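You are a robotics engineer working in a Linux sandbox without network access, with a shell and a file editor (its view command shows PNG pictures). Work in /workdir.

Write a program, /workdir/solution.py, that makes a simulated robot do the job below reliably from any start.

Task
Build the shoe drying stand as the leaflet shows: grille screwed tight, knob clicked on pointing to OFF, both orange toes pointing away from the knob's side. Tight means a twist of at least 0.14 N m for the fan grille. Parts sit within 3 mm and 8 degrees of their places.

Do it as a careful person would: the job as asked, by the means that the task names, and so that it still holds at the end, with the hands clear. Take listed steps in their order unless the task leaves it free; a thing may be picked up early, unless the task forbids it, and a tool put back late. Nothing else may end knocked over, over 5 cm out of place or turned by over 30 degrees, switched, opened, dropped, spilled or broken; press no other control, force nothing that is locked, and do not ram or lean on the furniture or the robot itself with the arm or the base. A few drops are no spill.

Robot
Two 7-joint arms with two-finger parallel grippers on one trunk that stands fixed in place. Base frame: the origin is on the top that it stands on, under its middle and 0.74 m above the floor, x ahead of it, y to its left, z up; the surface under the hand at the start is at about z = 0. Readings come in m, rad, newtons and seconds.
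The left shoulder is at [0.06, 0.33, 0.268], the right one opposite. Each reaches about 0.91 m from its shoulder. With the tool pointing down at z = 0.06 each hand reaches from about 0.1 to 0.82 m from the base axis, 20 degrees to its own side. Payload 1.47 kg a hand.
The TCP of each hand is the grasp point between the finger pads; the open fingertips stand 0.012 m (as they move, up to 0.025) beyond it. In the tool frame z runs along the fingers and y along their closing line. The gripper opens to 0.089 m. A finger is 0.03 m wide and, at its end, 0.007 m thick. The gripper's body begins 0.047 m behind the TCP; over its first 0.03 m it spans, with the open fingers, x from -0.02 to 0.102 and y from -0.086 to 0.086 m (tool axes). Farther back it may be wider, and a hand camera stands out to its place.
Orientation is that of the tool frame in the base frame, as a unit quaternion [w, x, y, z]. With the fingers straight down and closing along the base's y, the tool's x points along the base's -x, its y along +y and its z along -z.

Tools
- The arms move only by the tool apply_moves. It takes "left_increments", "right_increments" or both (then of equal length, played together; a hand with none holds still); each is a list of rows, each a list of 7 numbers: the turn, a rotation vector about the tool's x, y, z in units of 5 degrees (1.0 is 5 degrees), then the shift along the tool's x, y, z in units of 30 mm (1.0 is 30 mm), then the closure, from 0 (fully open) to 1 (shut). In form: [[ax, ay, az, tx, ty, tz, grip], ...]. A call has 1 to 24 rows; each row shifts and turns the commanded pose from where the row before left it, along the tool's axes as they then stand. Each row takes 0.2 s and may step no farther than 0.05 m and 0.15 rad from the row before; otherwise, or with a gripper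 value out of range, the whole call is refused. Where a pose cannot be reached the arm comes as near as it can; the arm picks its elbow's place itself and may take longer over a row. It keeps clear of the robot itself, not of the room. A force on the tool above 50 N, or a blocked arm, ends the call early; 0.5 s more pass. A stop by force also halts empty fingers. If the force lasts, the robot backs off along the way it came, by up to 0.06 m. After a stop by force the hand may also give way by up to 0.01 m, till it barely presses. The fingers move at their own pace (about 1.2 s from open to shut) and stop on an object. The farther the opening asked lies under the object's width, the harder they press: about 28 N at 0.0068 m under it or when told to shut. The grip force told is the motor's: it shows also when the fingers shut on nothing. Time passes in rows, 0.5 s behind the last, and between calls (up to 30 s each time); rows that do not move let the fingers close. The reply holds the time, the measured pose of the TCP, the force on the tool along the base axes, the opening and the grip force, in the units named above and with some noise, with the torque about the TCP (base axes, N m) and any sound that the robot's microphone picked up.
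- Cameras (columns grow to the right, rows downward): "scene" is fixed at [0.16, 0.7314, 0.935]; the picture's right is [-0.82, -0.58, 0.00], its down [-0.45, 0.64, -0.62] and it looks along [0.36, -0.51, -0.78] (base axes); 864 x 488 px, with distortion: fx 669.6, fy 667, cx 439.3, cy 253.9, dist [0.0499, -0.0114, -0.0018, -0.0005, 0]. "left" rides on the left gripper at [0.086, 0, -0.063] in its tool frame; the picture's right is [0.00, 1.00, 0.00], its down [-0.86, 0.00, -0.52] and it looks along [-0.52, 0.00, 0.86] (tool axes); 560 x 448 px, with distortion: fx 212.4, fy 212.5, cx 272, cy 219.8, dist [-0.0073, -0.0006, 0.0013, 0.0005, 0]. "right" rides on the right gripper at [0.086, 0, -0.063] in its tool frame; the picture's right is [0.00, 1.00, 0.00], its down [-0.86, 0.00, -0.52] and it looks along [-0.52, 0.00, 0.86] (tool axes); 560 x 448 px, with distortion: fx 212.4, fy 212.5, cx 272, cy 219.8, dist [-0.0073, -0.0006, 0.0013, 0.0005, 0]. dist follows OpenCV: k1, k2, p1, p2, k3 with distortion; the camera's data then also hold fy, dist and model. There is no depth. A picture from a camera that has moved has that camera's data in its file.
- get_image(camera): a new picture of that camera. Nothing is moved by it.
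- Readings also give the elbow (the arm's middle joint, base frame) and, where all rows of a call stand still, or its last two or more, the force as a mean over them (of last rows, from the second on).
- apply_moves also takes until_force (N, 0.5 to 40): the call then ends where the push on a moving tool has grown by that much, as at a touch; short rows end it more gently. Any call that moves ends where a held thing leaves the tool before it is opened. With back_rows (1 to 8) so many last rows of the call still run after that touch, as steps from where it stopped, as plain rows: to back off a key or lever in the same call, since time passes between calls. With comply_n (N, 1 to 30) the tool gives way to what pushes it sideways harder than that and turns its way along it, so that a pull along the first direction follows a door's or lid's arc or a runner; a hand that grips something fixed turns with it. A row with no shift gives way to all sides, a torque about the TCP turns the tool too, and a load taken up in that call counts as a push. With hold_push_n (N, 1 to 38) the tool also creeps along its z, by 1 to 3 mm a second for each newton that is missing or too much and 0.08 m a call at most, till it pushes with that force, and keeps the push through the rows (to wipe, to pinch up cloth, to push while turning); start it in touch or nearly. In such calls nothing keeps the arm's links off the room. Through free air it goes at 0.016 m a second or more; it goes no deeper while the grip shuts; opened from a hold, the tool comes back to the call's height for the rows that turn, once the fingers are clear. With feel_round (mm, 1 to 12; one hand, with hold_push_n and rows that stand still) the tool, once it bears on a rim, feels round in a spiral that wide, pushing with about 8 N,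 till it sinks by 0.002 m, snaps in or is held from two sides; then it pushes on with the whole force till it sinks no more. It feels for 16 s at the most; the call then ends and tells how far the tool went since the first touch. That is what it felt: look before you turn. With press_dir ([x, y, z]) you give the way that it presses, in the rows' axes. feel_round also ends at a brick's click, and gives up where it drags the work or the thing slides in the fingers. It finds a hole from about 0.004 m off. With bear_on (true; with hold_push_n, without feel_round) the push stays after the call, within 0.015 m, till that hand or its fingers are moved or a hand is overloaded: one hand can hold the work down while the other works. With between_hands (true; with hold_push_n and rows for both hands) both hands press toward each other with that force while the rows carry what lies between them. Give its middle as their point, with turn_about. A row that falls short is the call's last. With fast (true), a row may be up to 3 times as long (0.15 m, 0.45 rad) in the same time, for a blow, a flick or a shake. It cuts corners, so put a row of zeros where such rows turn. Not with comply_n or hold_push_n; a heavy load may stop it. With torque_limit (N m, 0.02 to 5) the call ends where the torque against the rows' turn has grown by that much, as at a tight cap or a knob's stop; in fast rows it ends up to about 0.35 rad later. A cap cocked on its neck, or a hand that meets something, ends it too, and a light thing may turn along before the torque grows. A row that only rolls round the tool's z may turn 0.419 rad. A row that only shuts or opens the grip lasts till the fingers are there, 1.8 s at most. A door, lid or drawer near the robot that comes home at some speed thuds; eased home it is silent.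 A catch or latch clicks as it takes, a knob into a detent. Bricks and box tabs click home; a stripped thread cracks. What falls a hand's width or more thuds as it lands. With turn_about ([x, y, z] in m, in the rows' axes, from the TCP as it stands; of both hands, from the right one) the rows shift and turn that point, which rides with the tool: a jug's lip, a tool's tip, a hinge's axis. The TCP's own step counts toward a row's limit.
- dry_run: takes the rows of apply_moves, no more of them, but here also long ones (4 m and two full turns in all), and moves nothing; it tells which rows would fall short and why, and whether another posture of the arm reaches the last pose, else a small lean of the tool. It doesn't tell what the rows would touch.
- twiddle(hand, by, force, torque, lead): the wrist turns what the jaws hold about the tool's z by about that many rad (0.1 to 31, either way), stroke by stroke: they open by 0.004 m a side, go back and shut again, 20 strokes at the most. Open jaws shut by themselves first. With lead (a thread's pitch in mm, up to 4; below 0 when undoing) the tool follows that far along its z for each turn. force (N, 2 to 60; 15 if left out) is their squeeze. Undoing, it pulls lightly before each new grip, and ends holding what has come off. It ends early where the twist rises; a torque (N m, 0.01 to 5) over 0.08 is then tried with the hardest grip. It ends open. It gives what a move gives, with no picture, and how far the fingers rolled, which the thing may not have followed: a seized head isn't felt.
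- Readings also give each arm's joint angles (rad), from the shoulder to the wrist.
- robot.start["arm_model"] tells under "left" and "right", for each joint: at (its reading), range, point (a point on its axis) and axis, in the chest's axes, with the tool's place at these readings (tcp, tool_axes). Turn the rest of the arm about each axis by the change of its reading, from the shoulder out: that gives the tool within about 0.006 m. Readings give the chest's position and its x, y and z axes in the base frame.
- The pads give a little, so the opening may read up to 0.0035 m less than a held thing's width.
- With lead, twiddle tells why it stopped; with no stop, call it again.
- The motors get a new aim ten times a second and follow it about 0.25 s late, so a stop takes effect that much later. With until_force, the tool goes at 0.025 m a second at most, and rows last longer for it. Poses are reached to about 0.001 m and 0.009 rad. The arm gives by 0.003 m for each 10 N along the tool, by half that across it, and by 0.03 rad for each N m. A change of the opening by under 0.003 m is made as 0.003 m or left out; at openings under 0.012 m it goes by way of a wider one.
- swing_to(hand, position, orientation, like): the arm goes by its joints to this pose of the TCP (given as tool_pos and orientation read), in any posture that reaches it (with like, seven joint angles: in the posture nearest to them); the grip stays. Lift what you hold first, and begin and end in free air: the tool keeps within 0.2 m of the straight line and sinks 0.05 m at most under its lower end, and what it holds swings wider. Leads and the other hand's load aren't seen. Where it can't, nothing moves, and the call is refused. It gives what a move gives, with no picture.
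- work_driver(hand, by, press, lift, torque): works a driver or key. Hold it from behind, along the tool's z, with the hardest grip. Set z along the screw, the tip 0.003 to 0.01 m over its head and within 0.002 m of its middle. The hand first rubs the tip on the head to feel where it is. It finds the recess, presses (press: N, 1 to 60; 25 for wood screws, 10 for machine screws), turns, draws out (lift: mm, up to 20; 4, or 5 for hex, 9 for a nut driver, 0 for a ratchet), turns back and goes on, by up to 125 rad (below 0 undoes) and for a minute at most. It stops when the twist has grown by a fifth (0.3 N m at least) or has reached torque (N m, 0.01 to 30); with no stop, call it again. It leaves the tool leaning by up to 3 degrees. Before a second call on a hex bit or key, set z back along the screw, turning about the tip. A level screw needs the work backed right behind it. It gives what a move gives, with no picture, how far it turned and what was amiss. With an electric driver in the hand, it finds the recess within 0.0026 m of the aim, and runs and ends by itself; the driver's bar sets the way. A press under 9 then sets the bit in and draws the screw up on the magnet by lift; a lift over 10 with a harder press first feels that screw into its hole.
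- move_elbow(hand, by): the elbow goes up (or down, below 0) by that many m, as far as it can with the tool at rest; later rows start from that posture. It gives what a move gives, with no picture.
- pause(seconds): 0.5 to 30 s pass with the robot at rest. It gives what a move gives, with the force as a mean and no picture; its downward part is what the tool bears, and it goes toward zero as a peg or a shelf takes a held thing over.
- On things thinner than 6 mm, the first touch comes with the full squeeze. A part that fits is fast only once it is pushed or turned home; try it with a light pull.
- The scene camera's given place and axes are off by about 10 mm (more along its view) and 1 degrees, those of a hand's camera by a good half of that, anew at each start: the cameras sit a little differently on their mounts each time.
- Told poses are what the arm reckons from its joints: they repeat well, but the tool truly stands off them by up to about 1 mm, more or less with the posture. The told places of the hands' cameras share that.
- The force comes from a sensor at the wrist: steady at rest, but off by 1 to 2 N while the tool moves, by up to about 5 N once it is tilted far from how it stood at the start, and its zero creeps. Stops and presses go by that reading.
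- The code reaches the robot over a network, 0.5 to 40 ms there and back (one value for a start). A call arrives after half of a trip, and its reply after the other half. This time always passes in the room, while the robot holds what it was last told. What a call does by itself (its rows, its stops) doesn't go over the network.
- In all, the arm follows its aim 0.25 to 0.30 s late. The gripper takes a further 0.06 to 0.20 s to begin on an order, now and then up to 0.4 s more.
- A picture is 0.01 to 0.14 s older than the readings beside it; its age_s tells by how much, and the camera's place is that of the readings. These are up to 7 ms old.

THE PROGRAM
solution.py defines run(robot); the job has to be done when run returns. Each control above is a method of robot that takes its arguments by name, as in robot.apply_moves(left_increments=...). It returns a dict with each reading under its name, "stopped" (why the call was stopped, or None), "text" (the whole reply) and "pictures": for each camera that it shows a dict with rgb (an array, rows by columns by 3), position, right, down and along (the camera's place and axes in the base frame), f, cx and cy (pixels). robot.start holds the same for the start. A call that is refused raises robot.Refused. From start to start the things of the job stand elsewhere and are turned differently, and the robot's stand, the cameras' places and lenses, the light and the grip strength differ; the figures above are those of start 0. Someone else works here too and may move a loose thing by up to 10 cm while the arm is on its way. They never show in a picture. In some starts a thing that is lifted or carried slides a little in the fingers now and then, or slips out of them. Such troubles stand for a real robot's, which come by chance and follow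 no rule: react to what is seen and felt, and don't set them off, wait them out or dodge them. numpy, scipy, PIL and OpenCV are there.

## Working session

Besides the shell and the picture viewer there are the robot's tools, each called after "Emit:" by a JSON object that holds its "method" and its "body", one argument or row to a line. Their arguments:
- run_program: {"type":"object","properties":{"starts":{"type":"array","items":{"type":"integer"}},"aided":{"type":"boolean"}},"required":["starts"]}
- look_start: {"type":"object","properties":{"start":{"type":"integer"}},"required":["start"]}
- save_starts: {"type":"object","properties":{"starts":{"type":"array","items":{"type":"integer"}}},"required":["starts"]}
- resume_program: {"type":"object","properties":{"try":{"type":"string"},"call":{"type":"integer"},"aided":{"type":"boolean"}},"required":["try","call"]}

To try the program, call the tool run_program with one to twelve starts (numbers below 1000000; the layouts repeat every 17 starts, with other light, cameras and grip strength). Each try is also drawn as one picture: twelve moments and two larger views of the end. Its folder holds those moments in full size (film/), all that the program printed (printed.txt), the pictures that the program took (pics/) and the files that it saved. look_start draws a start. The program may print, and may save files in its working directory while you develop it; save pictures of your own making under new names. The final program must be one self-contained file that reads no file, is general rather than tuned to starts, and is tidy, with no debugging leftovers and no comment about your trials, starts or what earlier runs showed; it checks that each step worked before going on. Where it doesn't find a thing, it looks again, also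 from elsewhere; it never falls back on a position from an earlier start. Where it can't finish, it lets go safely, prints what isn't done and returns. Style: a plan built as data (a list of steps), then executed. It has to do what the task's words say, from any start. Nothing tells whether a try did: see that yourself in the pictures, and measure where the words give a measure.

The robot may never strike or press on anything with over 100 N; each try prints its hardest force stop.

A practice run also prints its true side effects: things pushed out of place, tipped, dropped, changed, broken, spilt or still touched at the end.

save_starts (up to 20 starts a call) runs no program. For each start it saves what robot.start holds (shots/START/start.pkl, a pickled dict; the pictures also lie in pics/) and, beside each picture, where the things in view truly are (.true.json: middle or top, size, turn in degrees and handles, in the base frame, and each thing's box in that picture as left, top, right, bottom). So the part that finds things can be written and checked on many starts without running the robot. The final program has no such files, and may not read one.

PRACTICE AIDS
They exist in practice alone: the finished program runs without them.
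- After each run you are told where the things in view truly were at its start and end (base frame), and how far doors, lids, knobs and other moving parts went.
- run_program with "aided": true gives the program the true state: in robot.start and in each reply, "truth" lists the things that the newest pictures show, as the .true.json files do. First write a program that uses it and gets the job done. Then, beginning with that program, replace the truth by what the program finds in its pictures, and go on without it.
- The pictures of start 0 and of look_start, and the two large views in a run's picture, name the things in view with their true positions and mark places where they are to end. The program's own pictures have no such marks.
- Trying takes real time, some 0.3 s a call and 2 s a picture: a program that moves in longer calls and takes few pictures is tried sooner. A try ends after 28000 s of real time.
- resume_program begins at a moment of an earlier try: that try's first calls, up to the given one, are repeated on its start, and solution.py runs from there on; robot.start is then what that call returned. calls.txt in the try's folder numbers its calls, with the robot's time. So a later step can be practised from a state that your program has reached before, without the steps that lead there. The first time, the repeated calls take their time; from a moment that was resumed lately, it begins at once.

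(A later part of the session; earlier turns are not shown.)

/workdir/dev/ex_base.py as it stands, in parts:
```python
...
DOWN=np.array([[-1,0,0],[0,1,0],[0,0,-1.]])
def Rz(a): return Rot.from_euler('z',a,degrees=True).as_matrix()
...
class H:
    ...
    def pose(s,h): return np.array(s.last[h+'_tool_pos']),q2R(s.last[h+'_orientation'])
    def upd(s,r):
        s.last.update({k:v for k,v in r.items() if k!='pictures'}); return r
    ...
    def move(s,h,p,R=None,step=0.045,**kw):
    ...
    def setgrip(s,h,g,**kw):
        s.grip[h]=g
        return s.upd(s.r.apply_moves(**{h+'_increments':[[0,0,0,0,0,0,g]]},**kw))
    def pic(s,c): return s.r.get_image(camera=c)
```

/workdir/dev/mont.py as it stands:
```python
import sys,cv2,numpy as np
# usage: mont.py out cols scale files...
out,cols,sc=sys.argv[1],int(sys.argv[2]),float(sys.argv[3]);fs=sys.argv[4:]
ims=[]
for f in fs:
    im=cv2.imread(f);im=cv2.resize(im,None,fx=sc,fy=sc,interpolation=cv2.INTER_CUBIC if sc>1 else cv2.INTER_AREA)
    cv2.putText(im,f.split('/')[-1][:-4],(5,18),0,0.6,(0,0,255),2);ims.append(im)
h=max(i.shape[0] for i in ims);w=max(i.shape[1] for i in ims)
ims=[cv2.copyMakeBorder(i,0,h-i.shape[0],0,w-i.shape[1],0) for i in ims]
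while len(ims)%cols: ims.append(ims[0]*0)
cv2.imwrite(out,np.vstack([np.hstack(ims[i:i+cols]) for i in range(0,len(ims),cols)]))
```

View /workdir/pics/m.jpg

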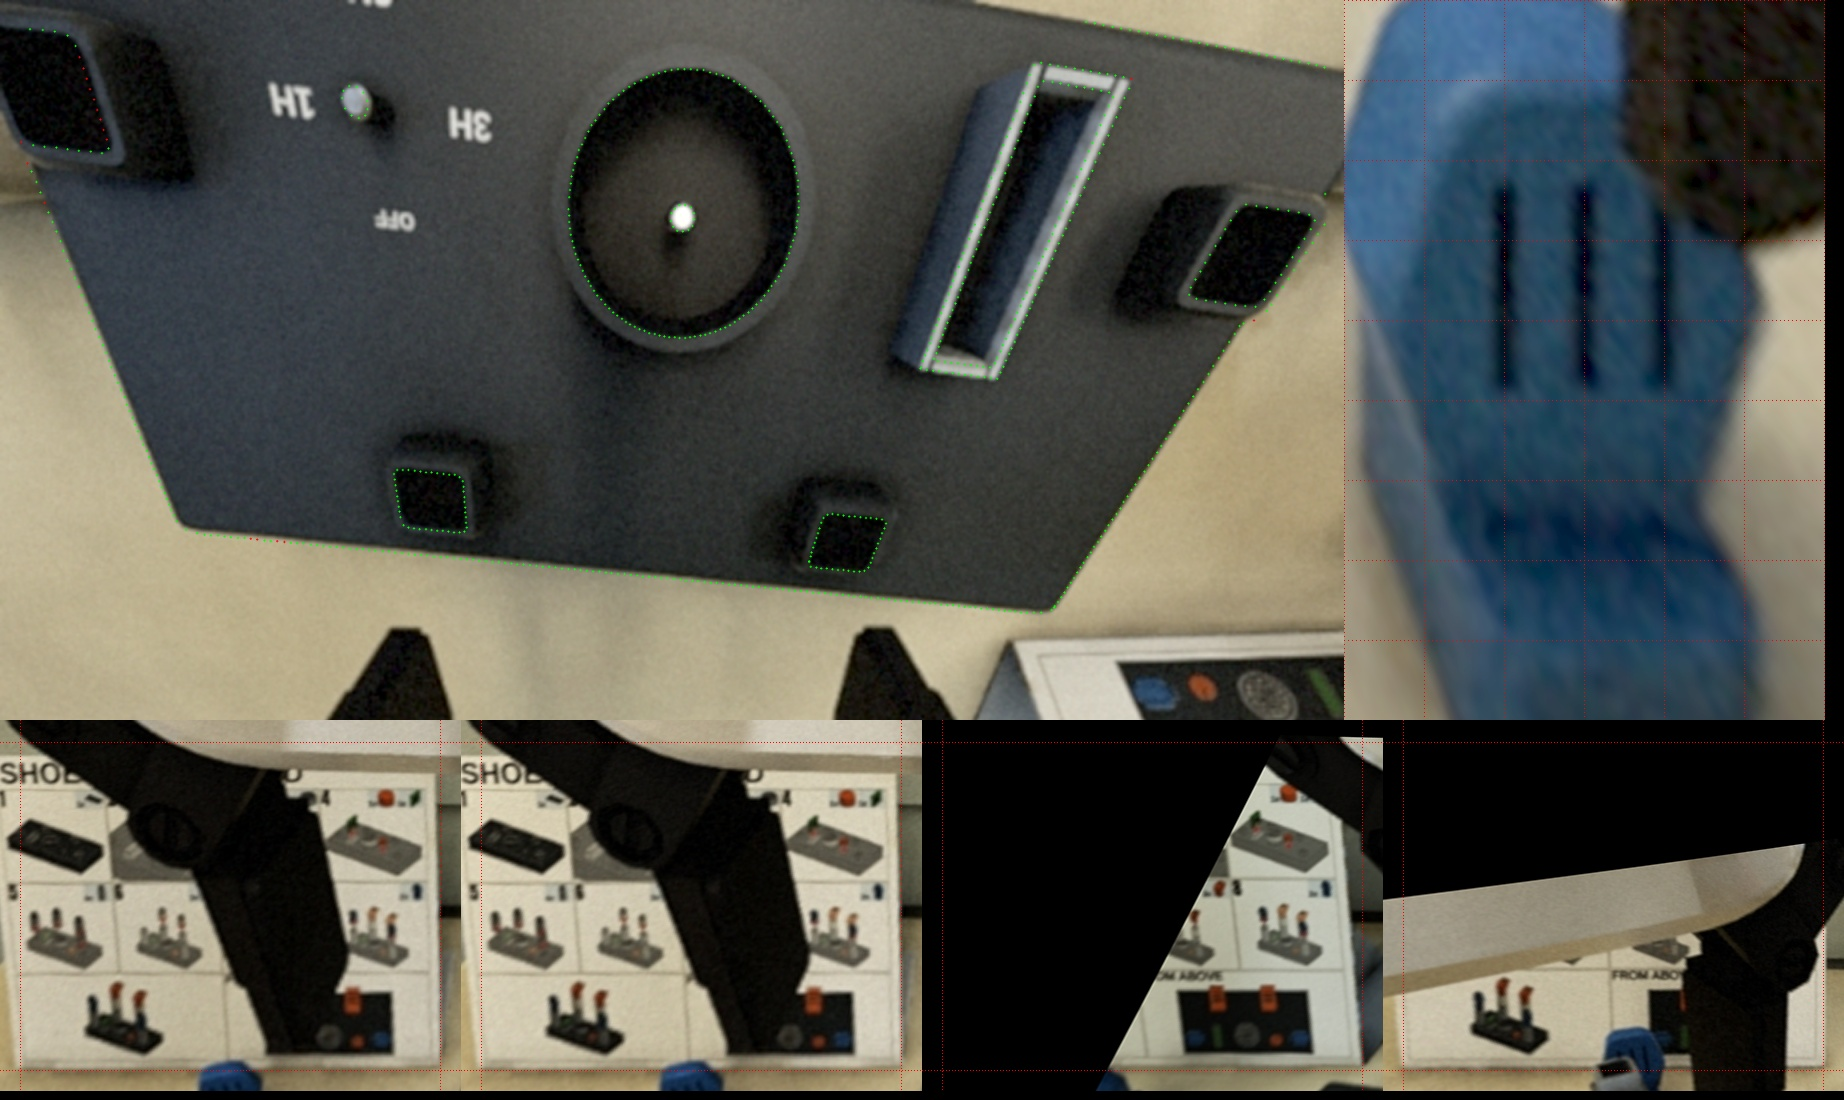

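```bash
cd /workdir; cat >> dev/ex_base.py <<'E'
STD=('clock','left_','right_','chest','left joints','right joints')
def show(tag,r,hd='left'):
    extra=[l for l in r['text'].split('\n') if not l.startswith(STD)]
    print(f"{tag} t={r['clock']} p={r[hd+'_tool_pos']} F={r[hd+'_ft_force']} M={r[hd+'_torque']} w={r[hd+'_opening']} gf={r[hd+'_grip_force']} q7={r[hd+'_joint angles'][6]}",extra)
def near(T,name,xy): return min([t for t in T if t['name']==name],key=lambda t:np.hypot(t['centre'][0]-xy[0],t['centre'][1]-xy[1]))
def pick(h,t,psi,z,w,off=(0,0),hd='left',zc=0.2):
    x,y=np.array(t['centre'][:2])+(Rz(t['yaw'])@[*off,0])[:2]; R=Rz(psi)@DOWN
    h.grip[hd]=1-w/0.0889
    h.move(hd,[x,y,zc],R); h.move(hd,[x,y,z+0.03],R); h.move(hd,[x,y,z],R,step=0.02)
    h.setgrip(hd,1); h.move(hd,[x,y,zc],R)
def onbase(x,y): return (np.array([0.504,0.044,0])+Rz(-96.9)@[x,y,0])[:2]
def still(h,n=3,hd='left',**kw): return h.upd(h.r.apply_moves(**{hd+'_increments':[[0,0,0,0,0,0,h.grip[hd]]]*n},**kw))
def tr(h,name,xy,hd='left'):
    r=h.pic(hd); t=near(r['truth'],name,xy); c=Rz(96.9)@(np.array(t['centre'])-[0.504,0.044,0]); print('   TRUE',name,np.round(c*1000,1),t['yaw'],t['tilt'],t['foot_top_z'],{k:v for k,v in t.items() if k not in('name','centre','size','yaw','tilt','foot_top_z','box')})
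E
cat dev/ex_base.py > solution.py; cat >> solution.py <<'E'
def run(robot):
    h=H(robot); T=robot.start['truth']
    h.move('right',[0.3,-0.4,0.35],DOWN)
    pick(h,near(T,'fan wheel',(0,0)),0,0.049,0.03)
    x,y=onbase(0,-0.032)
    h.move('left',[x,y,0.2],DOWN); show('over',h.move('left',[x,y,0.135],DOWN))
    show('down',h.move('left',[x,y,0.095],DOWN,step=0.004,until_force=3)); tr(h,'fan wheel',(x,y))
    show('feel',still(h,hold_push_n=10,feel_round=4)); tr(h,'fan wheel',(x,y))
    show('push',still(h,8,hold_push_n=20)); tr(h,'fan wheel',(x,y))
    show('open',h.setgrip('left',1-0.02/0.0889)); h.move('left',[x,y,0.17],DOWN); tr(h,'fan wheel',(x,y))
    pick(h,near(T,'fan grille',(0,0)),150,0.028,0.088)
    R=Rz(150)@DOWN
    h.move('left',[x,y,0.2],R); show('over',h.move('left',[x,y,0.118],R))
    show('down',h.move('left',[x,y,0.085],R,step=0.004,until_force=3)); tr(h,'fan grille',(x,y))
    show('feel',still(h,hold_push_n=8,feel_round=4)); tr(h,'fan grille',(x,y))
    for i in range(3):
        show('turn',h.upd(robot.apply_moves(left_increments=[[0,0,2,0,0,0,1]]*5,hold_push_n=6,torque_limit=0.2))); tr(h,'fan grille',(x,y))
    for i in range(2):
        show('twid',h.upd(robot.twiddle(hand='left',by=15,force=20,torque=0.22,lead=3))); tr(h,'fan grille',(x,y))
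    h.grip['left']=0.1; h.move('left',[x,y,0.17]); tr(h,'fan grille',(x,y))
    t=near(T,'timer knob',(0,0)); pick(h,t,t['yaw']-90,0.031,0.05)
    x,y=onbase(0.070,-0.045); R=Rz(-96.9-90+360)@DOWN
    h.move('left',[x,y,0.2],R); show('over',h.move('left',[x,y,0.105],R))
    show('down',h.move('left',[x,y,0.08],R,step=0.004,until_force=3)); tr(h,'timer knob',(x,y))
    show('feel',still(h,hold_push_n=10,feel_round=4)); tr(h,'timer knob',(x,y))
    show('push',still(h,8,hold_push_n=20)); tr(h,'timer knob',(x,y))
    show('push',still(h,8,hold_push_n=30)); tr(h,'timer knob',(x,y))
    show('open',h.setgrip('left',0.5)); h.move('left',[x,y,0.17],R); tr(h,'timer knob',(x,y))
E
```

```text
(no output)
```

Emit:
{"method": "run_program", "body": {
  "starts": [0],
  "aided": true
}}

```text
start 0: the program ran to its end; ended at 164 s after 58 calls; force stops 0; side effects: none; picture: runs/006_start0/film.png
truly, at the start (base frame, m): drying stand base middle [0.504, 0.044, 0.039], turned -97.0 degrees; long air duct middle [0.301, 0.311, 0.048], turned 38.0 degrees; long air duct middle [0.218, -0.067, 0.048], turned 143.0 degrees; long air duct middle [0.503, 0.373, 0.048], turned -61.0 degrees; long air duct middle [0.246, -0.208, 0.048], turned 141.0 degrees; short air duct middle [0.447, 0.265, 0.036], turned 178.0 degrees; shoe nozzle middle [0.363, 0.02, 0.029], turned 158.0 degrees; glove paddle middle [0.584, 0.39, 0.04], turned -71.0 degrees; short air duct middle [0.448, -0.169, 0.036], turned -86.0 degrees; shoe nozzle middle [0.466, -0.321, 0.029], turned 21.0 degrees; glove paddle middle [0.334, -0.183, 0.04], turned -9.0 degrees; fan wheel middle [0.412, 0.41, 0.017], turned 48.0 degrees; odor filter middle [0.347, -0.09, 0.023], turned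 68.0 degrees; fan grille middle [0.166, 0.112, 0.011], turned 49.0 degrees; timer knob middle [0.312, 0.119, 0.009], turned 160.0 degrees
truly, at the end (base frame, m): drying stand base middle [0.501, 0.045, 0.039], turned -97.0 degrees; long air duct middle [0.301, 0.311, 0.048], turned 38.0 degrees; long air duct middle [0.218, -0.067, 0.048], turned 143.0 degrees; long air duct middle [0.503, 0.373, 0.048], turned -61.0 degrees; long air duct middle [0.246, -0.208, 0.048], turned 141.0 degrees; short air duct middle [0.447, 0.265, 0.036], turned 178.0 degrees; shoe nozzle middle [0.363, 0.02, 0.029], turned 158.0 degrees; glove paddle middle [0.584, 0.39, 0.04], turned -71.0 degrees; short air duct middle [0.448, -0.169, 0.036], turned -86.0 degrees; shoe nozzle middle [0.466, -0.321, 0.029], turned 21.0 degrees; glove paddle middle [0.334, -0.183, 0.04], turned -9.0 degrees; fan wheel middle [0.469, 0.049, 0.069], turned 49.0 degrees; odor filter middle [0.347, -0.09, 0.023], turned 68.0 degrees; fan grille middle [0.469, 0.049, 0.082], turned 50.0 degrees; timer knob middle [0.448, -0.019, 0.063], turned -97.0 degrees
[0.077, 0.099] {}
turn t=61.5 p=[0.4686, 0.0497, 0.1035] F=[7.2, -10.2, 5.6] M=[0.04, 0.34, 0.0] w=0.0589 gf=27.6 q7=-1.744 []
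   TRUE fan grille [ -0.8 -35.3  87. ] -53.0 0 [0.076, 0.098] {}
turn t=63.1 p=[0.4683, 0.0502, 0.103] F=[7.3, -9.9, 3.7] M=[-0.15, 0.09, 0.01] w=0.0589 gf=26.7 q7=-2.583 []
   TRUE fan grille [ -0.8 -35.3  87. ] -103.0 0 [0.076, 0.098] {}
twid t=120.1 p=[0.4693, 0.0497, 0.0986] F=[-0.3, -0.4, 0.0] M=[0.06, -0.03, -0.01] w=0.0737 gf=0.1 q7=0.061 ['fingers rolled: 9.652', 'strokes: 6', 'stopped: the twist at the wrist rose to the torque asked for']
   TRUE fan grille [ -0.8 -35.3  82. ] 54.0 0 [0.071, 0.093] {}
twid t=132.4 p=[0.4697, 0.0494, 0.0987] F=[-0.3, -0.3, 0.2] M=[0.04, -0.03, -0.01] w=0.0737 gf=0.1 q7=-0.026 ['fingers rolled: 0.017', 'strokes: 2', 'stopped: the twist at the wrist rose to the torque asked for']
   TRUE fan grille [ -0.8 -35.3  82. ] 50.0 0 [0.071, 0.093] {}
   TRUE fan grille [ -0.8 -35.3  82. ] 50.0 0 [0.071, 0.093] {}
over t=145.5 p=[0.4513, -0.0198, 0.1058] F=[0.0, -0.1, 0.1] M=[0.02, 0.01, 0.0] w=0.0281 gf=27.8 q7=0.668 []
stopped stopped in row 5 (left hand): the force on the tool changed by as much as was asked; the commanded pose now lies on the row's line, as far along as the tool got
down t=147.0 p=[0.452, -0.0203, 0.0951] F=[0.0, 0.0, 0.4] M=[-0.02, -0.01, -0.02] w=0.0281 gf=27.6 q7=0.672 ["stopped in row 5 (left hand): the force on the tool changed by as much as was asked; the commanded pose now lies on the row's line, as far along as the tool got"]
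   TRUE timer knob [ 71.  -45.8  74. ] -97.0 0 [0.065, 0.083] {}
feel t=156.8 p=[0.4491, -0.0172, 0.0823] F=[-0.1, -0.1, 1.2] M=[0.01, 0.0, -0.01] w=0.0281 gf=27.6 q7=0.658 ['the left tool went since the first touch: [-0.003, 0.0036, -0.0129]', 'stopped in row 3 (left hand): it sank and bears again, or is held from two sides; the commanded pose is now the measured one']
   TRUE timer knob [ 68.4 -49.1  63. ] -97.0 0 [0.053, 0.072] {}
push t=159.0 p=[0.4496, -0.0179, 0.0817] F=[-8.2, 7.6, 19.4] M=[0.12, 0.17, -0.01] w=0.0281 gf=27.6 q7=0.66 []
   TRUE timer knob [ 69.3 -48.   62. ] -97.0 1 [0.053, 0.071] {}
push t=161.1 p=[0.4511, -0.0184, 0.0776] F=[-9.6, 9.5, 28.7] M=[0.37, 0.31, -0.02] w=0.0281 gf=28.3 q7=0.665 []
   TRUE timer knob [ 69.3 -48.   62. ] -97.0 1 [0.053, 0.071] {}
open t=163.2 p=[0.451, -0.0183, 0.0778] F=[-0.2, -0.2, 0.2] M=[0.02, -0.02, 0.0] w=0.0441 gf=0.0 q7=0.665 []
   TRUE timer knob [ 69.3 -48.   63. ] -97.0 0 [0.054, 0.072] {}
```

```bash
cd /workdir; cut -c1-520 $(ls -d runs/*/ | tail -1)printed.txt | head -24
```

```text
over t=13.7 p=[0.4723, 0.0469, 0.1351] F=[0.0, 0.1, -0.2] M=[-0.02, 0.0, -0.01] w=0.0141 gf=27.9 q7=-2.761 []
stopped stopped in row 4 (left hand): the force on the tool changed by as much as was asked; the commanded pose now lies on the row's line, as far along as the tool got
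down t=15.1 p=[0.4727, 0.0468, 0.1261] F=[-0.1, 0.2, 0.7] M=[0.02, -0.01, -0.01] w=0.0141 gf=27.7 q7=-2.784 ["stopped in row 4 (left hand): the force on the tool changed by as much as was asked; the commanded pose now lies on the row's line, as far along as the tool got"]
   TRUE fan wheel [  2. -33.  93.] 48.0 1 [0.076, 0.11] {}
feel t=20.6 p=[0.474, 0.049, 0.1021] F=[0.0, 0.0, 0.3] M=[0.01, 0.02, -0.01] w=0.0141 gf=28.2 q7=-2.817 ['the left tool went since the first touch: [0.0008, 0.0027, -0.024]', 'stopped in row 3 (left hand): it sank and bears again, or is held from two sides; the commanded pose is now the measured one']
   TRUE fan wheel [ -0.1 -32.2  69. ] 49.0 0 [0.052, 0.086] {}
push t=22.8 p=[0.475, 0.0484, 0.1018] F=[-8.1, 4.6, 17.8] M=[0.12, 0.16, 0.01] w=0.0141 gf=27.4 q7=-2.819 []
   TRUE fan wheel [ -0.2 -31.3  69. ] 49.0 0 [0.052, 0.086] {}
open t=24.8 p=[0.4747, 0.0486, 0.1019] F=[-1.1, 0.9, 0.6] M=[0.02, 0.03, 0.0] w=0.0198 gf=0.1 q7=-2.817 []
   TRUE fan wheel [ -0.2 -31.3  69. ] 49.0 0 [0.052, 0.086] {}
over t=39.6 p=[0.4731, 0.0479, 0.1188] F=[0.0, 0.2, -0.4] M=[-0.05, -0.01, 0.0] w=0.0589 gf=27.1 q7=-0.054 []
stopped stopped in row 6 (left hand): the force on the tool changed by as much as was asked; the commanded pose now lies on the row's line, as far along as the tool got
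down t=41.2 p=[0.4729, 0.0487, 0.1046] F=[-0.1, -0.3, 0.9] M=[-0.02, 0.02, -0.01] w=0.0589 gf=27.3 q7=-0.068 ["stopped in row 6 (left hand): the force on the tool changed by as much as was asked; the commanded pose now lies on the row's line, as far along as the tool got"]
   TRUE fan grille [ -0.1 -32.2  88. ] 49.0 0 [0.077, 0.099] {}
feel t=58.4 p=[0.4693, 0.0497, 0.1045] F=[7.3, -9.1, 5.9] M=[-0.08, -0.06, 0.03] w=0.0589 gf=26.5 q7=-0.068 ['the left tool went since the first touch: [-0.0034, 0.0011, -0.0001]']
   TRUE fan grille [ -0.8 -35.3  88. ] 47.0 0 [0.077, 0.099] {}
turn t=59.9 p=[0.469, 0.0495, 0.1041] F=[8.7, -9.4, 5.2] M=[-0.27, 0.37, 0.0] w=0.0589 gf=27.0 q7=-0.918 []
   TRUE fan grille [ -0.8 -35.3  88. ] -2.0 0 [0.077, 0.099] {}
turn t=61.5 p=[0.4686, 0.0497, 0.1035] F=[7.2, -10.2, 5.6] M=[0.04, 0.34, 0.0] w=0.0589 gf=27.6 q7=-1.744 []
   TRUE fan grille [ -0.8 -35.3  87. ] -53.0 0 [0.076, 0.098] {}
turn t=63.1 p=[0.4683, 0.0502, 0.103] F=[7.3, -9.9, 3.7] M=[-0.15, 0.09, 0.01] w=0.0589 gf=26.7 q7=-2.583 []
   TRUE fan grille [ -0.8 -35.3  87. ] -103.0 0 [0.076, 0.098] {}
twid t=120.1 p=[0.4693, 0.0497, 0.0986] F=[-0.3, -0.4, 0.0] M=[0.06, -0.03, -0.01] w=0.0737 gf=0.1 q7=0.061 ['fingers rolled: 9.652', 'strokes: 6', 'stopped: the twist at the wrist rose to the torque asked for']
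   TRUE fan grille [ -0.8 -35.3  82. ] 54.0 0 [0.071, 0.093] {}
```

```bash
cd /workdir; tail -4 runs/006_start0/calls.txt; cat >> dev/ex_base.py <<'E'
BASE=[0.501,0.045,-96.9]
def onbase(x,y): return (np.array([*BASE[:2],0])+Rz(BASE[2])@[x,y,0])[:2]
def tr(h,name,xy,hd='left'):
    r=h.pic(hd); b=near(r['truth'],'drying stand base',(0,0)); BASE[:2]=b['centre'][:2]
    t=min([t for t in r['truth'] if t['name']==name],key=lambda t:np.hypot(t['centre'][0]-xy[0],t['centre'][1]-xy[1])); c=Rz(96.9)@(np.array(t['centre'])-[*BASE[:2],0]); print('   TRUE',name,np.round(c*1000,1),t['yaw'],t['tilt'],t['foot_top_z'],'base',BASE[:2],b['yaw'])
def show(tag,r,hd='left'):
    extra=[l[:110] for l in r['text'].split('\n') if not l.startswith(STD)]
    print(f"{tag} p={r[hd+'_tool_pos']} F={r[hd+'_ft_force']} M={r[hd+'_torque']}",extra)
def dz(h,mm,hd='left',**kw):
    n=max(1,int(abs(mm)/3)); return h.upd(h.r.apply_moves(**{hd+'_increments':[[0,0,0,0,0,-mm/30/n,h.grip[hd]]]*n},**kw))
E
cat dev/ex_base.py > solution.py; cat >> solution.py <<'E'
def run(robot):
    h=H(robot); h.upd(robot.pause(seconds=0.5)); h.grip['left']=0.5; T=h.pic('left')['truth']+h.pic('scene')['truth']
    x,y=onbase(0.070,-0.045); R=h.pose('left')[1]
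    h.move('left',[x,y,0.11],R);h.move('left',[x,y,0.084],R,step=0.01); show('shut',h.setgrip('left',1))
    show('pull',dz(h,6,until_force=4)); show('wait',still(h)); tr(h,'timer knob',(x,y))
    show('back',dz(h,-8,until_force=6)); tr(h,'timer knob',(x,y))
    h.setgrip('left',0.5); h.move('left',[x,y,0.2],R)
    for name,xy,off,z,w,bx,by,zs,entry,psi2 in [('odor filter',(0,0),90,0.052,0.04,-.072,-.036,.052,.072,-6.9),('long air duct',(.3,.31),0,0.08,0.06,-.062,.046,.052,.068,-6.9),('short air duct',(.45,.27),0,0.06,0.06,-.062,.046,.132,.148,-6.9),('long air duct',(.5,.37),90,0.08,0.06,-.130+0.0015,-.040,.052,.068,-6.9)]:
        t=near(T,name,xy); psi=(t['yaw']+off+25)%180-25
        pick(h,t,psi,z,w,zc=0.22); h.move('left',[*h.pose('left')[0][:2],0.3])
        x,y=onbase(bx,by); R=Rz(psi2)@DOWN
        h.move('left',[x,y,0.3],R); show(name+' over',h.move('left',[x,y,entry+z+0.006],R))
        show('down',dz(h,-(entry-zs)*1000-9,until_force=4)); tr(h,name,(x,y))
        if h.pose('left')[0][2]>entry+z-0.004: show('feel',still(h,hold_push_n=8,feel_round=3)); tr(h,name,(x,y))
        show('push10',dz(h,-15,until_force=10)); tr(h,name,(x,y))
        show('push20',still(h,10,hold_push_n=20,comply_n=3)); tr(h,name,(x,y))
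        show('unload',still(h,10,hold_push_n=1))
        show('pull',dz(h,4,until_force=3)); show('wait',still(h)); tr(h,name,(x,y))
        show('back',dz(h,-8,until_force=6))
        h.setgrip('left',1-w/0.0889); h.move('left',[x,y,0.3],R); tr(h,name,(x,y))
E
```

```text
55 161.2 s get_image
56 163.2 s apply_moves
57 164.4 s apply_moves
58 164.4 s get_image
```

Emit:
{"method": "resume_program", "body": {
  "try": "runs/006_start0",
  "call": 58,
  "aided": true
}}

```text
start 0: the program ran to its end; ended at 295 s after 103 calls; force stops 0; side effects: none; picture: runs/007_start0/film.png
truly, at the start (base frame, m): drying stand base middle [0.504, 0.044, 0.039], turned -97.0 degrees; long air duct middle [0.301, 0.311, 0.048], turned 38.0 degrees; long air duct middle [0.218, -0.067, 0.048], turned 143.0 degrees; long air duct middle [0.503, 0.373, 0.048], turned -61.0 degrees; long air duct middle [0.246, -0.208, 0.048], turned 141.0 degrees; short air duct middle [0.447, 0.265, 0.036], turned 178.0 degrees; shoe nozzle middle [0.363, 0.02, 0.029], turned 158.0 degrees; glove paddle middle [0.584, 0.39, 0.04], turned -71.0 degrees; short air duct middle [0.448, -0.169, 0.036], turned -86.0 degrees; shoe nozzle middle [0.466, -0.321, 0.029], turned 21.0 degrees; glove paddle middle [0.334, -0.183, 0.04], turned -9.0 degrees; fan wheel middle [0.412, 0.41, 0.017], turned 48.0 degrees; odor filter middle [0.347, -0.09, 0.023], turned 68.0 degrees; fan grille middle [0.166, 0.112, 0.011], turned 49.0 degrees; timer knob middle [0.312, 0.119, 0.009], turned 160.0 degrees
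truly, at the end (base frame, m): drying stand base middle [0.5, 0.045, 0.039], turned -97.0 degrees; long air duct middle [0.301, 0.311, 0.048], turned 38.0 degrees; long air duct middle [0.218, -0.067, 0.048], turned 143.0 degrees; long air duct middle [0.475, 0.179, 0.1], turned -97.0 degrees; long air duct middle [0.246, -0.208, 0.048], turned 141.0 degrees; short air duct middle [0.553, 0.101, 0.088], turned 173.0 degrees; shoe nozzle middle [0.363, 0.02, 0.029], turned 158.0 degrees; glove paddle middle [0.584, 0.39, 0.04], turned -71.0 degrees; short air duct middle [0.448, -0.169, 0.036], turned -86.0 degrees; shoe nozzle middle [0.466, -0.321, 0.029], turned 21.0 degrees; glove paddle middle [0.334, -0.183, 0.04], turned -9.0 degrees; fan wheel middle [0.469, 0.049, 0.069], turned 49.0 degrees; odor filter middle [0.473, 0.121, 0.075], turned 83.0 degrees; fan grille middle [0.468, 0.049, 0.082], turned 50.0 degrees; timer knob middle [0.447, -0.019, 0.063], turned -99.0 degrees; leaflet middle [0.745, 0.439, 0.133], turned -88.0 degrees
006, 0.1178] F=[0.3, -0.1, -0.2] M=[0.0, -0.09, 0.01] ['stopped in row 1 (left hand): the force on the tool changed by as much as was asked; the commanded pose now li']
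wait p=[0.5537, 0.1008, 0.1176] F=[2.1, 0.4, -0.6] M=[0.04, -0.18, 0.04] []
   TRUE short air duct [-62.   45.9  92. ] 173.0 0 [0.056, 0.128] base [0.5, 0.045] -97.0
back p=[0.5539, 0.1011, 0.1132] F=[0.3, 0.3, 0.3] M=[-0.01, -0.07, 0.01] ['stopped in row 2 (left hand): the force on the tool changed by as much as was asked; the commanded pose now li']
   TRUE short air duct [-62.   45.9  88. ] 173.0 0 [0.052, 0.123] base [0.5, 0.045] -97.0
long air duct over p=[0.4764, 0.1774, 0.1547] F=[-0.3, -0.3, -0.3] M=[0.05, -0.04, 0.01] []
down p=[0.4765, 0.1783, 0.1459] F=[-1.5, 1.8, 0.3] M=[0.13, 0.09, -0.03] ['stopped in row 5 (left hand): the force on the tool changed by as much as was asked; the commanded pose now li']
   TRUE long air duct [-129.2  -39.8  113. ] -97.0 0 [0.065, 0.161] base [0.5, 0.045] -97.0
feel p=[0.4739, 0.1785, 0.1337] F=[0.2, 0.7, 0.1] M=[0.05, -0.06, 0.02] ['the left tool went since the first touch: [-0.0026, 0.0003, 0.0004]', 'stopped in row 3 (left hand): it sank and bears again, or is held from two sides; the commanded pose is now th']
   TRUE long air duct [-130.   -40.9  101. ] -97.0 2 [0.052, 0.149] base [0.5, 0.045] -97.0
push10 p=[0.4741, 0.1788, 0.1335] F=[-0.6, -0.1, 0.1] M=[0.0, -0.03, 0.0] ['stopped in row 4 (left hand): the force on the tool changed by as much as was asked; the commanded pose now li']
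   TRUE long air duct [-130.   -40.9  100. ] -97.0 1 [0.052, 0.149] base [0.5, 0.045] -97.0
push20 p=[0.4759, 0.1788, 0.1328] F=[-0.6, 1.5, 19.5] M=[-0.09, 0.31, 0.13] []
   TRUE long air duct [-130.1  -39.9  100. ] -97.0 0 [0.052, 0.148] base [0.5, 0.045] -97.0
unload p=[0.4752, 0.179, 0.1327] F=[1.8, -0.2, 2.4] M=[-0.07, -0.3, 0.03] []
pull p=[0.4756, 0.1787, 0.1345] F=[1.4, 0.3, -1.1] M=[0.04, -0.08, 0.02] ['stopped in row 1 (left hand): the force on the tool changed by as much as was asked; the commanded pose now li']
wait p=[0.4755, 0.1787, 0.1342] F=[3.0, -0.8, -1.2] M=[0.01, -0.35, 0.03] []
   TRUE long air duct [-130.1  -39.9  102. ] -97.0 0 [0.053, 0.15] base [0.5, 0.045] -97.0
back p=[0.4756, 0.179, 0.1327] F=[3.4, -0.5, -1.6] M=[-0.12, -0.43, 0.0] ['stopped in row 2 (left hand): the force on the tool changed by as much as was asked; the commanded pose now li']
   TRUE long air duct [-130.   -40.9  100. ] -97.0 0 [0.052, 0.148] base [0.5, 0.045] -97.0
```

```bash
cd /workdir; grep -v ^stopped $(ls -d runs/*/ | tail -1)printed.txt | cut -c1-330 | head -42
```

```text
shut p=[0.4485, -0.0183, 0.0844] F=[-0.1, 2.2, 0.5] M=[0.11, -0.06, 0.0] []
pull p=[0.4487, -0.0181, 0.0869] F=[0.3, 0.9, 0.1] M=[0.08, 0.0, -0.01] ['stopped in row 2 (left hand): the force on the tool changed by as much as was asked; the commanded pose now li']
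wait p=[0.4487, -0.0182, 0.0868] F=[0.1, 2.8, 0.6] M=[0.1, 0.02, -0.01] []
   TRUE timer knob [ 70.  -45.9  65. ] -99.0 0 [0.056, 0.074] base [0.501, 0.045] -97.0
back p=[0.4486, -0.0182, 0.0843] F=[-0.2, 0.9, 0.7] M=[0.06, -0.01, 0.0] ['stopped in row 2 (left hand): the force on the tool changed by as much as was asked; the commanded pose now li']
   TRUE timer knob [ 70.  -45.9  63. ] -99.0 0 [0.054, 0.072] base [0.501, 0.045] -97.0
odor filter over p=[0.4738, 0.122, 0.1293] F=[-0.2, 0.0, -0.5] M=[0.0, -0.02, -0.01] []
down p=[0.474, 0.1217, 0.1157] F=[0.4, -0.3, -3.2] M=[-0.05, -0.05, 0.01] ['stopped in row 6 (left hand): the force on the tool changed by as much as was asked; the commanded pose now li']
   TRUE odor filter [-72.2 -35.9  86. ] 83.0 0 [0.063, 0.109] base [0.501, 0.045] -97.0
push10 p=[0.4741, 0.1214, 0.1076] F=[0.4, -0.4, -2.7] M=[-0.05, -0.02, -0.02] ['stopped in row 5 (left hand): the force on the tool changed by as much as was asked; the commanded pose now li']
   TRUE odor filter [-72.2 -35.9  78. ] 83.0 0 [0.055, 0.101] base [0.501, 0.045] -97.0
push20 p=[0.474, 0.1214, 0.1039] F=[-4.3, 1.2, 21.6] M=[-0.01, 0.09, -0.03] []
   TRUE odor filter [-72.2 -35.9  75. ] 83.0 0 [0.052, 0.098] base [0.501, 0.045] -97.0
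unload p=[0.4729, 0.1213, 0.1039] F=[4.9, -0.6, 0.2] M=[-0.02, -0.2, 0.02] []
pull p=[0.4728, 0.1212, 0.1043] F=[-1.4, -0.5, 0.1] M=[-0.03, -0.14, -0.02] ['stopped in row 1 (left hand): the force on the tool changed by as much as was asked; the commanded pose now li']
wait p=[0.4728, 0.1212, 0.1043] F=[-0.8, -0.4, 0.5] M=[-0.04, -0.04, 0.01] []
   TRUE odor filter [-72.2 -35.9  75. ] 83.0 1 [0.052, 0.099] base [0.5, 0.045] -97.0
back p=[0.4728, 0.1212, 0.1042] F=[-0.4, -0.1, 0.1] M=[-0.04, -0.08, 0.0] ['stopped in row 2 (left hand): the force on the tool changed by as much as was asked; the commanded pose now li']
   TRUE odor filter [-72.2 -35.9  75. ] 83.0 1 [0.052, 0.099] base [0.5, 0.045] -97.0
long air duct over p=[0.5537, 0.1011, 0.1538] F=[0.0, 0.0, 0.0] M=[0.01, 0.01, -0.01] []
down p=[0.5536, 0.1001, 0.1285] F=[-0.2, 0.0, -0.2] M=[0.01, -0.02, 0.01] []
   TRUE long air duct [-326.   -36.4   48. ] -61.0 0 [0.0, 0.096] base [0.5, 0.045] -97.0
push10 p=[0.5535, 0.1007, 0.1137] F=[-0.2, 0.2, -0.1] M=[-0.03, -0.01, 0.0] []
   TRUE long air duct [-326.   -36.4   48. ] -61.0 0 [0.0, 0.096] base [0.5, 0.045] -97.0
push20 p=[0.5545, 0.1006, 0.0937] F=[-2.6, 0.6, 18.8] M=[0.09, 0.09, 0.0] []
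   TRUE long air duct [-326.   -36.4   48. ] -61.0 0 [0.0, 0.096] base [0.5, 0.045] -97.0
unload p=[0.5531, 0.1004, 0.0935] F=[-0.2, -0.5, 0.2] M=[0.07, -0.01, 0.0] []
pull p=[0.553, 0.1004, 0.0969] F=[-0.3, 0.0, -0.1] M=[-0.01, -0.03, 0.01] []
wait p=[0.5529, 0.1005, 0.0969] F=[-0.3, -0.1, -0.1] M=[0.01, -0.03, 0.0] []
   TRUE long air duct [-326.   -36.4   48. ] -61.0 0 [0.0, 0.096] base [0.5, 0.045] -97.0
back p=[0.5533, 0.1005, 0.0934] F=[-0.5, -0.2, 1.0] M=[0.01, 0.0, 0.0] ['stopped in row 2 (left hand): the force on the tool changed by as much as was asked; the commanded pose now li']
   TRUE long air duct [-326.   -36.4   48. ] -61.0 0 [0.0, 0.096] base [0.5, 0.045] -97.0
short air duct over p=[0.5529, 0.1007, 0.2146] F=[-0.5, -0.1, -0.4] M=[0.01, -0.05, 0.0] []
down p=[0.5528, 0.1008, 0.1903] F=[-0.3, 0.0, -0.1] M=[0.02, -0.05, 0.01] []
   TRUE short air duct [-61.7  43.9 164. ] 173.0 0 [0.129, 0.2] base [0.5, 0.045] -97.0
push10 p=[0.5529, 0.1007, 0.1752] F=[-0.3, -0.3, -0.1] M=[0.05, -0.04, 0.0] []
   TRUE short air duct [-60.8  45.  149. ] 173.0 0 [0.114, 0.185] base [0.5, 0.045] -97.0
push20 p=[0.5537, 0.101, 0.1162] F=[2.7, -0.5, 0.0] M=[-0.01, -0.21, 0.05] []
   TRUE short air duct [-62.   45.9  90. ] 173.0 0 [0.055, 0.126] base [0.5, 0.045] -97.0
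unload p=[0.5536, 0.1012, 0.1157] F=[3.4, -0.9, 0.8] M=[-0.03, -0.25, 0.05] []
pull p=[0.5536, 0.1006, 0.1178] F=[0.3, -0.1, -0.2] M=[0.0, -0.09, 0.01] ['stopped in row 1 (left hand): the force on the tool changed by as much as was asked; the commanded pose now li']
wait p=[0.5537, 0.1008, 0.1176] F=[2.1, 0.4, -0.6] M=[0.04, -0.18, 0.04] []
```

```bash
cd /workdir; D=runs/007_start0; ls $D/pics/*.png | xargs -n1 basename | tr '\n' ' '; tail -1 $D/calls.txt; grep -n stopped $D/printed.txt | grep -v "changed by as much" | cut -c1-300; python3 dev/mont.py pics/m.jpg 4 0.55 $D/film/0[4-9]*.png $D/film/1*.png
cat dev/ex_base.py > solution.py; cat >> solution.py <<'E'
def run(robot):
    h=H(robot); h.upd(robot.pause(seconds=0.5)); h.grip['left']=1; BASE[:2]=[.5,.045]
    R=Rz(-6.9)@DOWN
    for name,bx,by,top in [('timer knob',.07,-.045,.072),('odor filter',-.072,-.036,.098),('long air duct',-.13,-.04,.148)]:
        x,y=onbase(bx,by)
        if 'duct' in name: h.grip['left']=1-0.014/0.0889
        h.move('left',[x,y,0.25],R); h.setgrip('left',h.grip['left']); h.move('left',[x,y,top+0.03],R)
        show(name+' touch',dz(h,-9,until_force=5))
        for f in (10,15,20,25,30,38):
            r=still(h,6,hold_push_n=f); show(f'push{f}',r)
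        tr(h,name,(x,y))
        h.move('left',[x,y,0.25],R);  tr(h,name,(x,y))
E
```

```text
070_left.png 073_left.png 074_scene.png 080_left.png 082_left.png 096_left.png 098_left.png 101_left.png 105_left.png 109_left.png 120_left.png 123_left.png 125_left.png 129_left.png 134_left.png 145_left.png 147_left.png 149_left.png 153_left.png 158_left.png 169_left.png 171_left.png 173_left.png 175_left.png 180_left.png 184_left.png 161 294.7 s get_image
49:feel p=[0.4739, 0.1785, 0.1337] F=[0.2, 0.7, 0.1] M=[0.05, -0.06, 0.02] ['the left tool went since the first touch: [-0.0026, 0.0003, 0.0004]', 'stopped in row 3 (left hand): it sank and bears again, or is held from two sides; the commanded pose is now th']
```

View /workdir/pics/m.jpg

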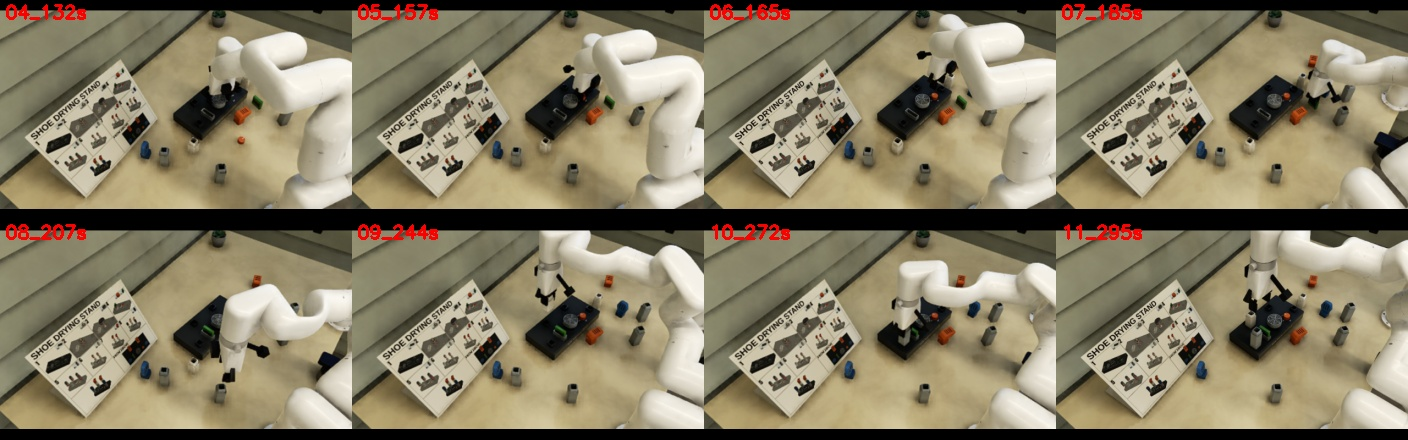

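Emit:
{"method": "resume_program", "body": {
  "try": "runs/007_start0",
  "call": 161,
  "aided": true
}}

```text
start 0: the program ran to its end; ended at 346 s after 40 calls; force stops 0; side effects: none; picture: runs/008_start0/film.png
truly, at the start (base frame, m): drying stand base middle [0.504, 0.044, 0.039], turned -97.0 degrees; long air duct middle [0.301, 0.311, 0.048], turned 38.0 degrees; long air duct middle [0.218, -0.067, 0.048], turned 143.0 degrees; long air duct middle [0.503, 0.373, 0.048], turned -61.0 degrees; long air duct middle [0.246, -0.208, 0.048], turned 141.0 degrees; short air duct middle [0.447, 0.265, 0.036], turned 178.0 degrees; shoe nozzle middle [0.363, 0.02, 0.029], turned 158.0 degrees; glove paddle middle [0.584, 0.39, 0.04], turned -71.0 degrees; short air duct middle [0.448, -0.169, 0.036], turned -86.0 degrees; shoe nozzle middle [0.466, -0.321, 0.029], turned 21.0 degrees; glove paddle middle [0.334, -0.183, 0.04], turned -9.0 degrees; fan wheel middle [0.412, 0.41, 0.017], turned 48.0 degrees; odor filter middle [0.347, -0.09, 0.023], turned 68.0 degrees; fan grille middle [0.166, 0.112, 0.011], turned 49.0 degrees; timer knob middle [0.312, 0.119, 0.009], turned 160.0 degrees
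truly, at the end (base frame, m): drying stand base middle [0.5, 0.045, 0.039], turned -97.0 degrees; long air duct middle [0.301, 0.311, 0.048], turned 38.0 degrees; long air duct middle [0.218, -0.067, 0.048], turned 143.0 degrees; long air duct middle [0.476, 0.179, 0.1], turned -97.0 degrees; long air duct middle [0.246, -0.208, 0.048], turned 141.0 degrees; short air duct middle [0.553, 0.101, 0.088], turned 173.0 degrees; shoe nozzle middle [0.363, 0.02, 0.029], turned 158.0 degrees; glove paddle middle [0.584, 0.39, 0.04], turned -71.0 degrees; short air duct middle [0.448, -0.169, 0.036], turned -86.0 degrees; shoe nozzle middle [0.466, -0.321, 0.029], turned 21.0 degrees; glove paddle middle [0.334, -0.183, 0.04], turned -9.0 degrees; fan wheel middle [0.469, 0.049, 0.069], turned 49.0 degrees; odor filter middle [0.474, 0.121, 0.075], turned 83.0 degrees; fan grille middle [0.468, 0.049, 0.082], turned 50.0 degrees; timer knob middle [0.447, -0.019, 0.061], turned -99.0 degrees; leaflet middle [0.745, 0.439, 0.133], turned -88.0 degrees
he commanded pose now li']
push10 p=[0.4477, -0.0197, 0.0966] F=[-2.1, 0.2, 9.7] M=[0.02, -0.01, 0.01] []
push15 p=[0.4477, -0.0197, 0.0965] F=[-4.0, 1.1, 15.0] M=[0.04, 0.05, 0.02] []
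push20 p=[0.4477, -0.0197, 0.0965] F=[-4.4, 2.4, 19.8] M=[0.09, 0.06, 0.0] []
push25 p=[0.4477, -0.0192, 0.0955] F=[-10.6, 4.6, 26.1] M=[0.16, 0.23, -0.01] ['heard: snap']
push30 p=[0.4477, -0.0192, 0.0954] F=[-12.1, 5.2, 29.9] M=[0.15, 0.26, 0.0] []
push38 p=[0.4477, -0.0191, 0.0954] F=[-12.2, 5.4, 36.2] M=[0.14, 0.33, -0.02] []
   TRUE timer knob [ 69.9 -44.9  61. ] -99.0 0 [0.052, 0.07] base [0.5, 0.045] -97.0
   TRUE timer knob [ 69.9 -44.9  61. ] -99.0 0 [0.052, 0.07] base [0.5, 0.045] -97.0
odor filter touch p=[0.4737, 0.1202, 0.1235] F=[-0.5, 0.1, 0.1] M=[0.0, -0.05, -0.01] ['stopped in row 3 (left hand): the force on the tool changed by as much as was asked; the commanded pose now li']
push10 p=[0.4739, 0.1201, 0.1231] F=[-4.8, 0.1, 10.4] M=[0.07, 0.11, -0.01] []
push15 p=[0.4739, 0.1201, 0.1231] F=[-6.1, 0.3, 13.5] M=[0.05, 0.16, -0.01] []
push20 p=[0.4739, 0.1201, 0.123] F=[-9.3, 0.7, 21.2] M=[0.06, 0.25, 0.0] []
push25 p=[0.474, 0.1201, 0.123] F=[-10.9, 0.8, 24.9] M=[0.09, 0.29, -0.02] []
push30 p=[0.4743, 0.1201, 0.123] F=[-12.8, 0.9, 30.5] M=[0.11, 0.38, -0.01] []
push38 p=[0.4744, 0.1202, 0.123] F=[-14.8, 0.1, 37.5] M=[0.07, 0.42, 0.0] []
   TRUE odor filter [-72.3 -34.9  75. ] 83.0 0 [0.052, 0.098] base [0.5, 0.045] -97.0
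   TRUE odor filter [-72.2 -35.9  75. ] 83.0 0 [0.052, 0.098] base [0.5, 0.045] -97.0
long air duct touch p=[0.4769, 0.1786, 0.1737] F=[-0.7, -0.2, 0.4] M=[0.02, -0.06, 0.0] ['stopped in row 3 (left hand): the force on the tool changed by as much as was asked; the commanded pose now li']
push10 p=[0.4771, 0.1787, 0.1737] F=[-2.8, -1.5, 11.5] M=[0.05, 0.1, 0.03] []
push15 p=[0.4771, 0.1784, 0.1736] F=[-2.7, -1.1, 14.3] M=[0.12, 0.1, 0.02] []
push20 p=[0.4771, 0.1785, 0.1736] F=[-4.1, -0.7, 19.9] M=[0.08, 0.24, 0.03] []
push25 p=[0.4773, 0.1787, 0.1736] F=[-6.0, -1.0, 24.0] M=[0.13, 0.29, 0.01] []
push30 p=[0.4774, 0.1788, 0.1735] F=[-7.5, -1.0, 29.6] M=[0.11, 0.38, 0.02] []
push38 p=[0.4778, 0.1767, 0.1731] F=[-10.5, -3.6, 36.7] M=[-0.07, 0.55, 0.09] []
   TRUE long air duct [-131.3  -39.1  100. ] -97.0 0 [0.052, 0.148] base [0.5, 0.045] -97.0
stopped stopped in row 2 (left hand): the held thing left the tool; the commanded pose is now the measured one
   TRUE long air duct [-130.1  -39.9  100. ] -97.0 0 [0.052, 0.148] base [0.5, 0.045] -97.0
```

```bash
cd /workdir; grep -v ^stopped $(ls -d runs/*/ | tail -1)printed.txt | cut -c1-230 | head -10
```

```text
timer knob touch p=[0.4475, -0.0196, 0.0969] F=[-0.5, 0.1, 0.7] M=[-0.01, -0.05, 0.0] ['stopped in row 3 (left hand): the force on the tool changed by as much as was asked; the commanded pose now li']
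push10 p=[0.4477, -0.0197, 0.0966] F=[-2.1, 0.2, 9.7] M=[0.02, -0.01, 0.01] []
push15 p=[0.4477, -0.0197, 0.0965] F=[-4.0, 1.1, 15.0] M=[0.04, 0.05, 0.02] []
push20 p=[0.4477, -0.0197, 0.0965] F=[-4.4, 2.4, 19.8] M=[0.09, 0.06, 0.0] []
push25 p=[0.4477, -0.0192, 0.0955] F=[-10.6, 4.6, 26.1] M=[0.16, 0.23, -0.01] ['heard: snap']
push30 p=[0.4477, -0.0192, 0.0954] F=[-12.1, 5.2, 29.9] M=[0.15, 0.26, 0.0] []
push38 p=[0.4477, -0.0191, 0.0954] F=[-12.2, 5.4, 36.2] M=[0.14, 0.33, -0.02] []
   TRUE timer knob [ 69.9 -44.9  61. ] -99.0 0 [0.052, 0.07] base [0.5, 0.045] -97.0
   TRUE timer knob [ 69.9 -44.9  61. ] -99.0 0 [0.052, 0.07] base [0.5, 0.045] -97.0
odor filter touch p=[0.4737, 0.1202, 0.1235] F=[-0.5, 0.1, 0.1] M=[0.0, -0.05, -0.01] ['stopped in row 3 (left hand): the force on the tool changed by as much as was asked; the commanded pose now li']
```

```bash
cd /workdir; cat dev/ex_base.py > solution.py; cat >> solution.py <<'E'
def run(robot):
    h=H(robot); BASE[:2]=[.504,.044]
    h.move('right',[0.3,-0.4,0.35],DOWN)
    x,y=onbase(0,-.032); R=Rz(0)@DOWN
    h.move('left',[x,y,0.2],R); h.move('left',[x,y,0.079],R,step=0.02); r=h.setgrip('left',1); print(r['left_opening'])
    for i in range(1,5):
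        show('drag',h.move('left',[x+0.03*i,y-0.005*i,0.079],R,step=0.006)); tr(h,'drying stand base',(x,y))
    h.setgrip('left',0); h.move('left',[x+.12,y,0.2],R)
    for rows in ([[0,0,0,0,0,-3,0]],[[0,0,0,0,0,-3,0],[0,0,0,10,-12,0,0]],[[0,0,0,0,0,-3,0],[0,0,0,14,9,0,0]],[[0,0,30,0,0,0,0]],[[0,0,-30,0,0,0,0]]):
        r=robot.dry_run(left_increments=rows); print({k:v for k,v in r.items() if k!='truth'})
    for i in range(6):
        t=near(robot.start['truth'],'long air duct',(.3,.31)); pick(h,t,38,0.08,0.06,zc=0.12); show('lift',h.last); print(h.last['left_opening'],h.last['stopped'])
        h.move('left',[*t['centre'][:2],0.081]); h.setgrip('left',0.3)
E
```

```text
(no output)
```

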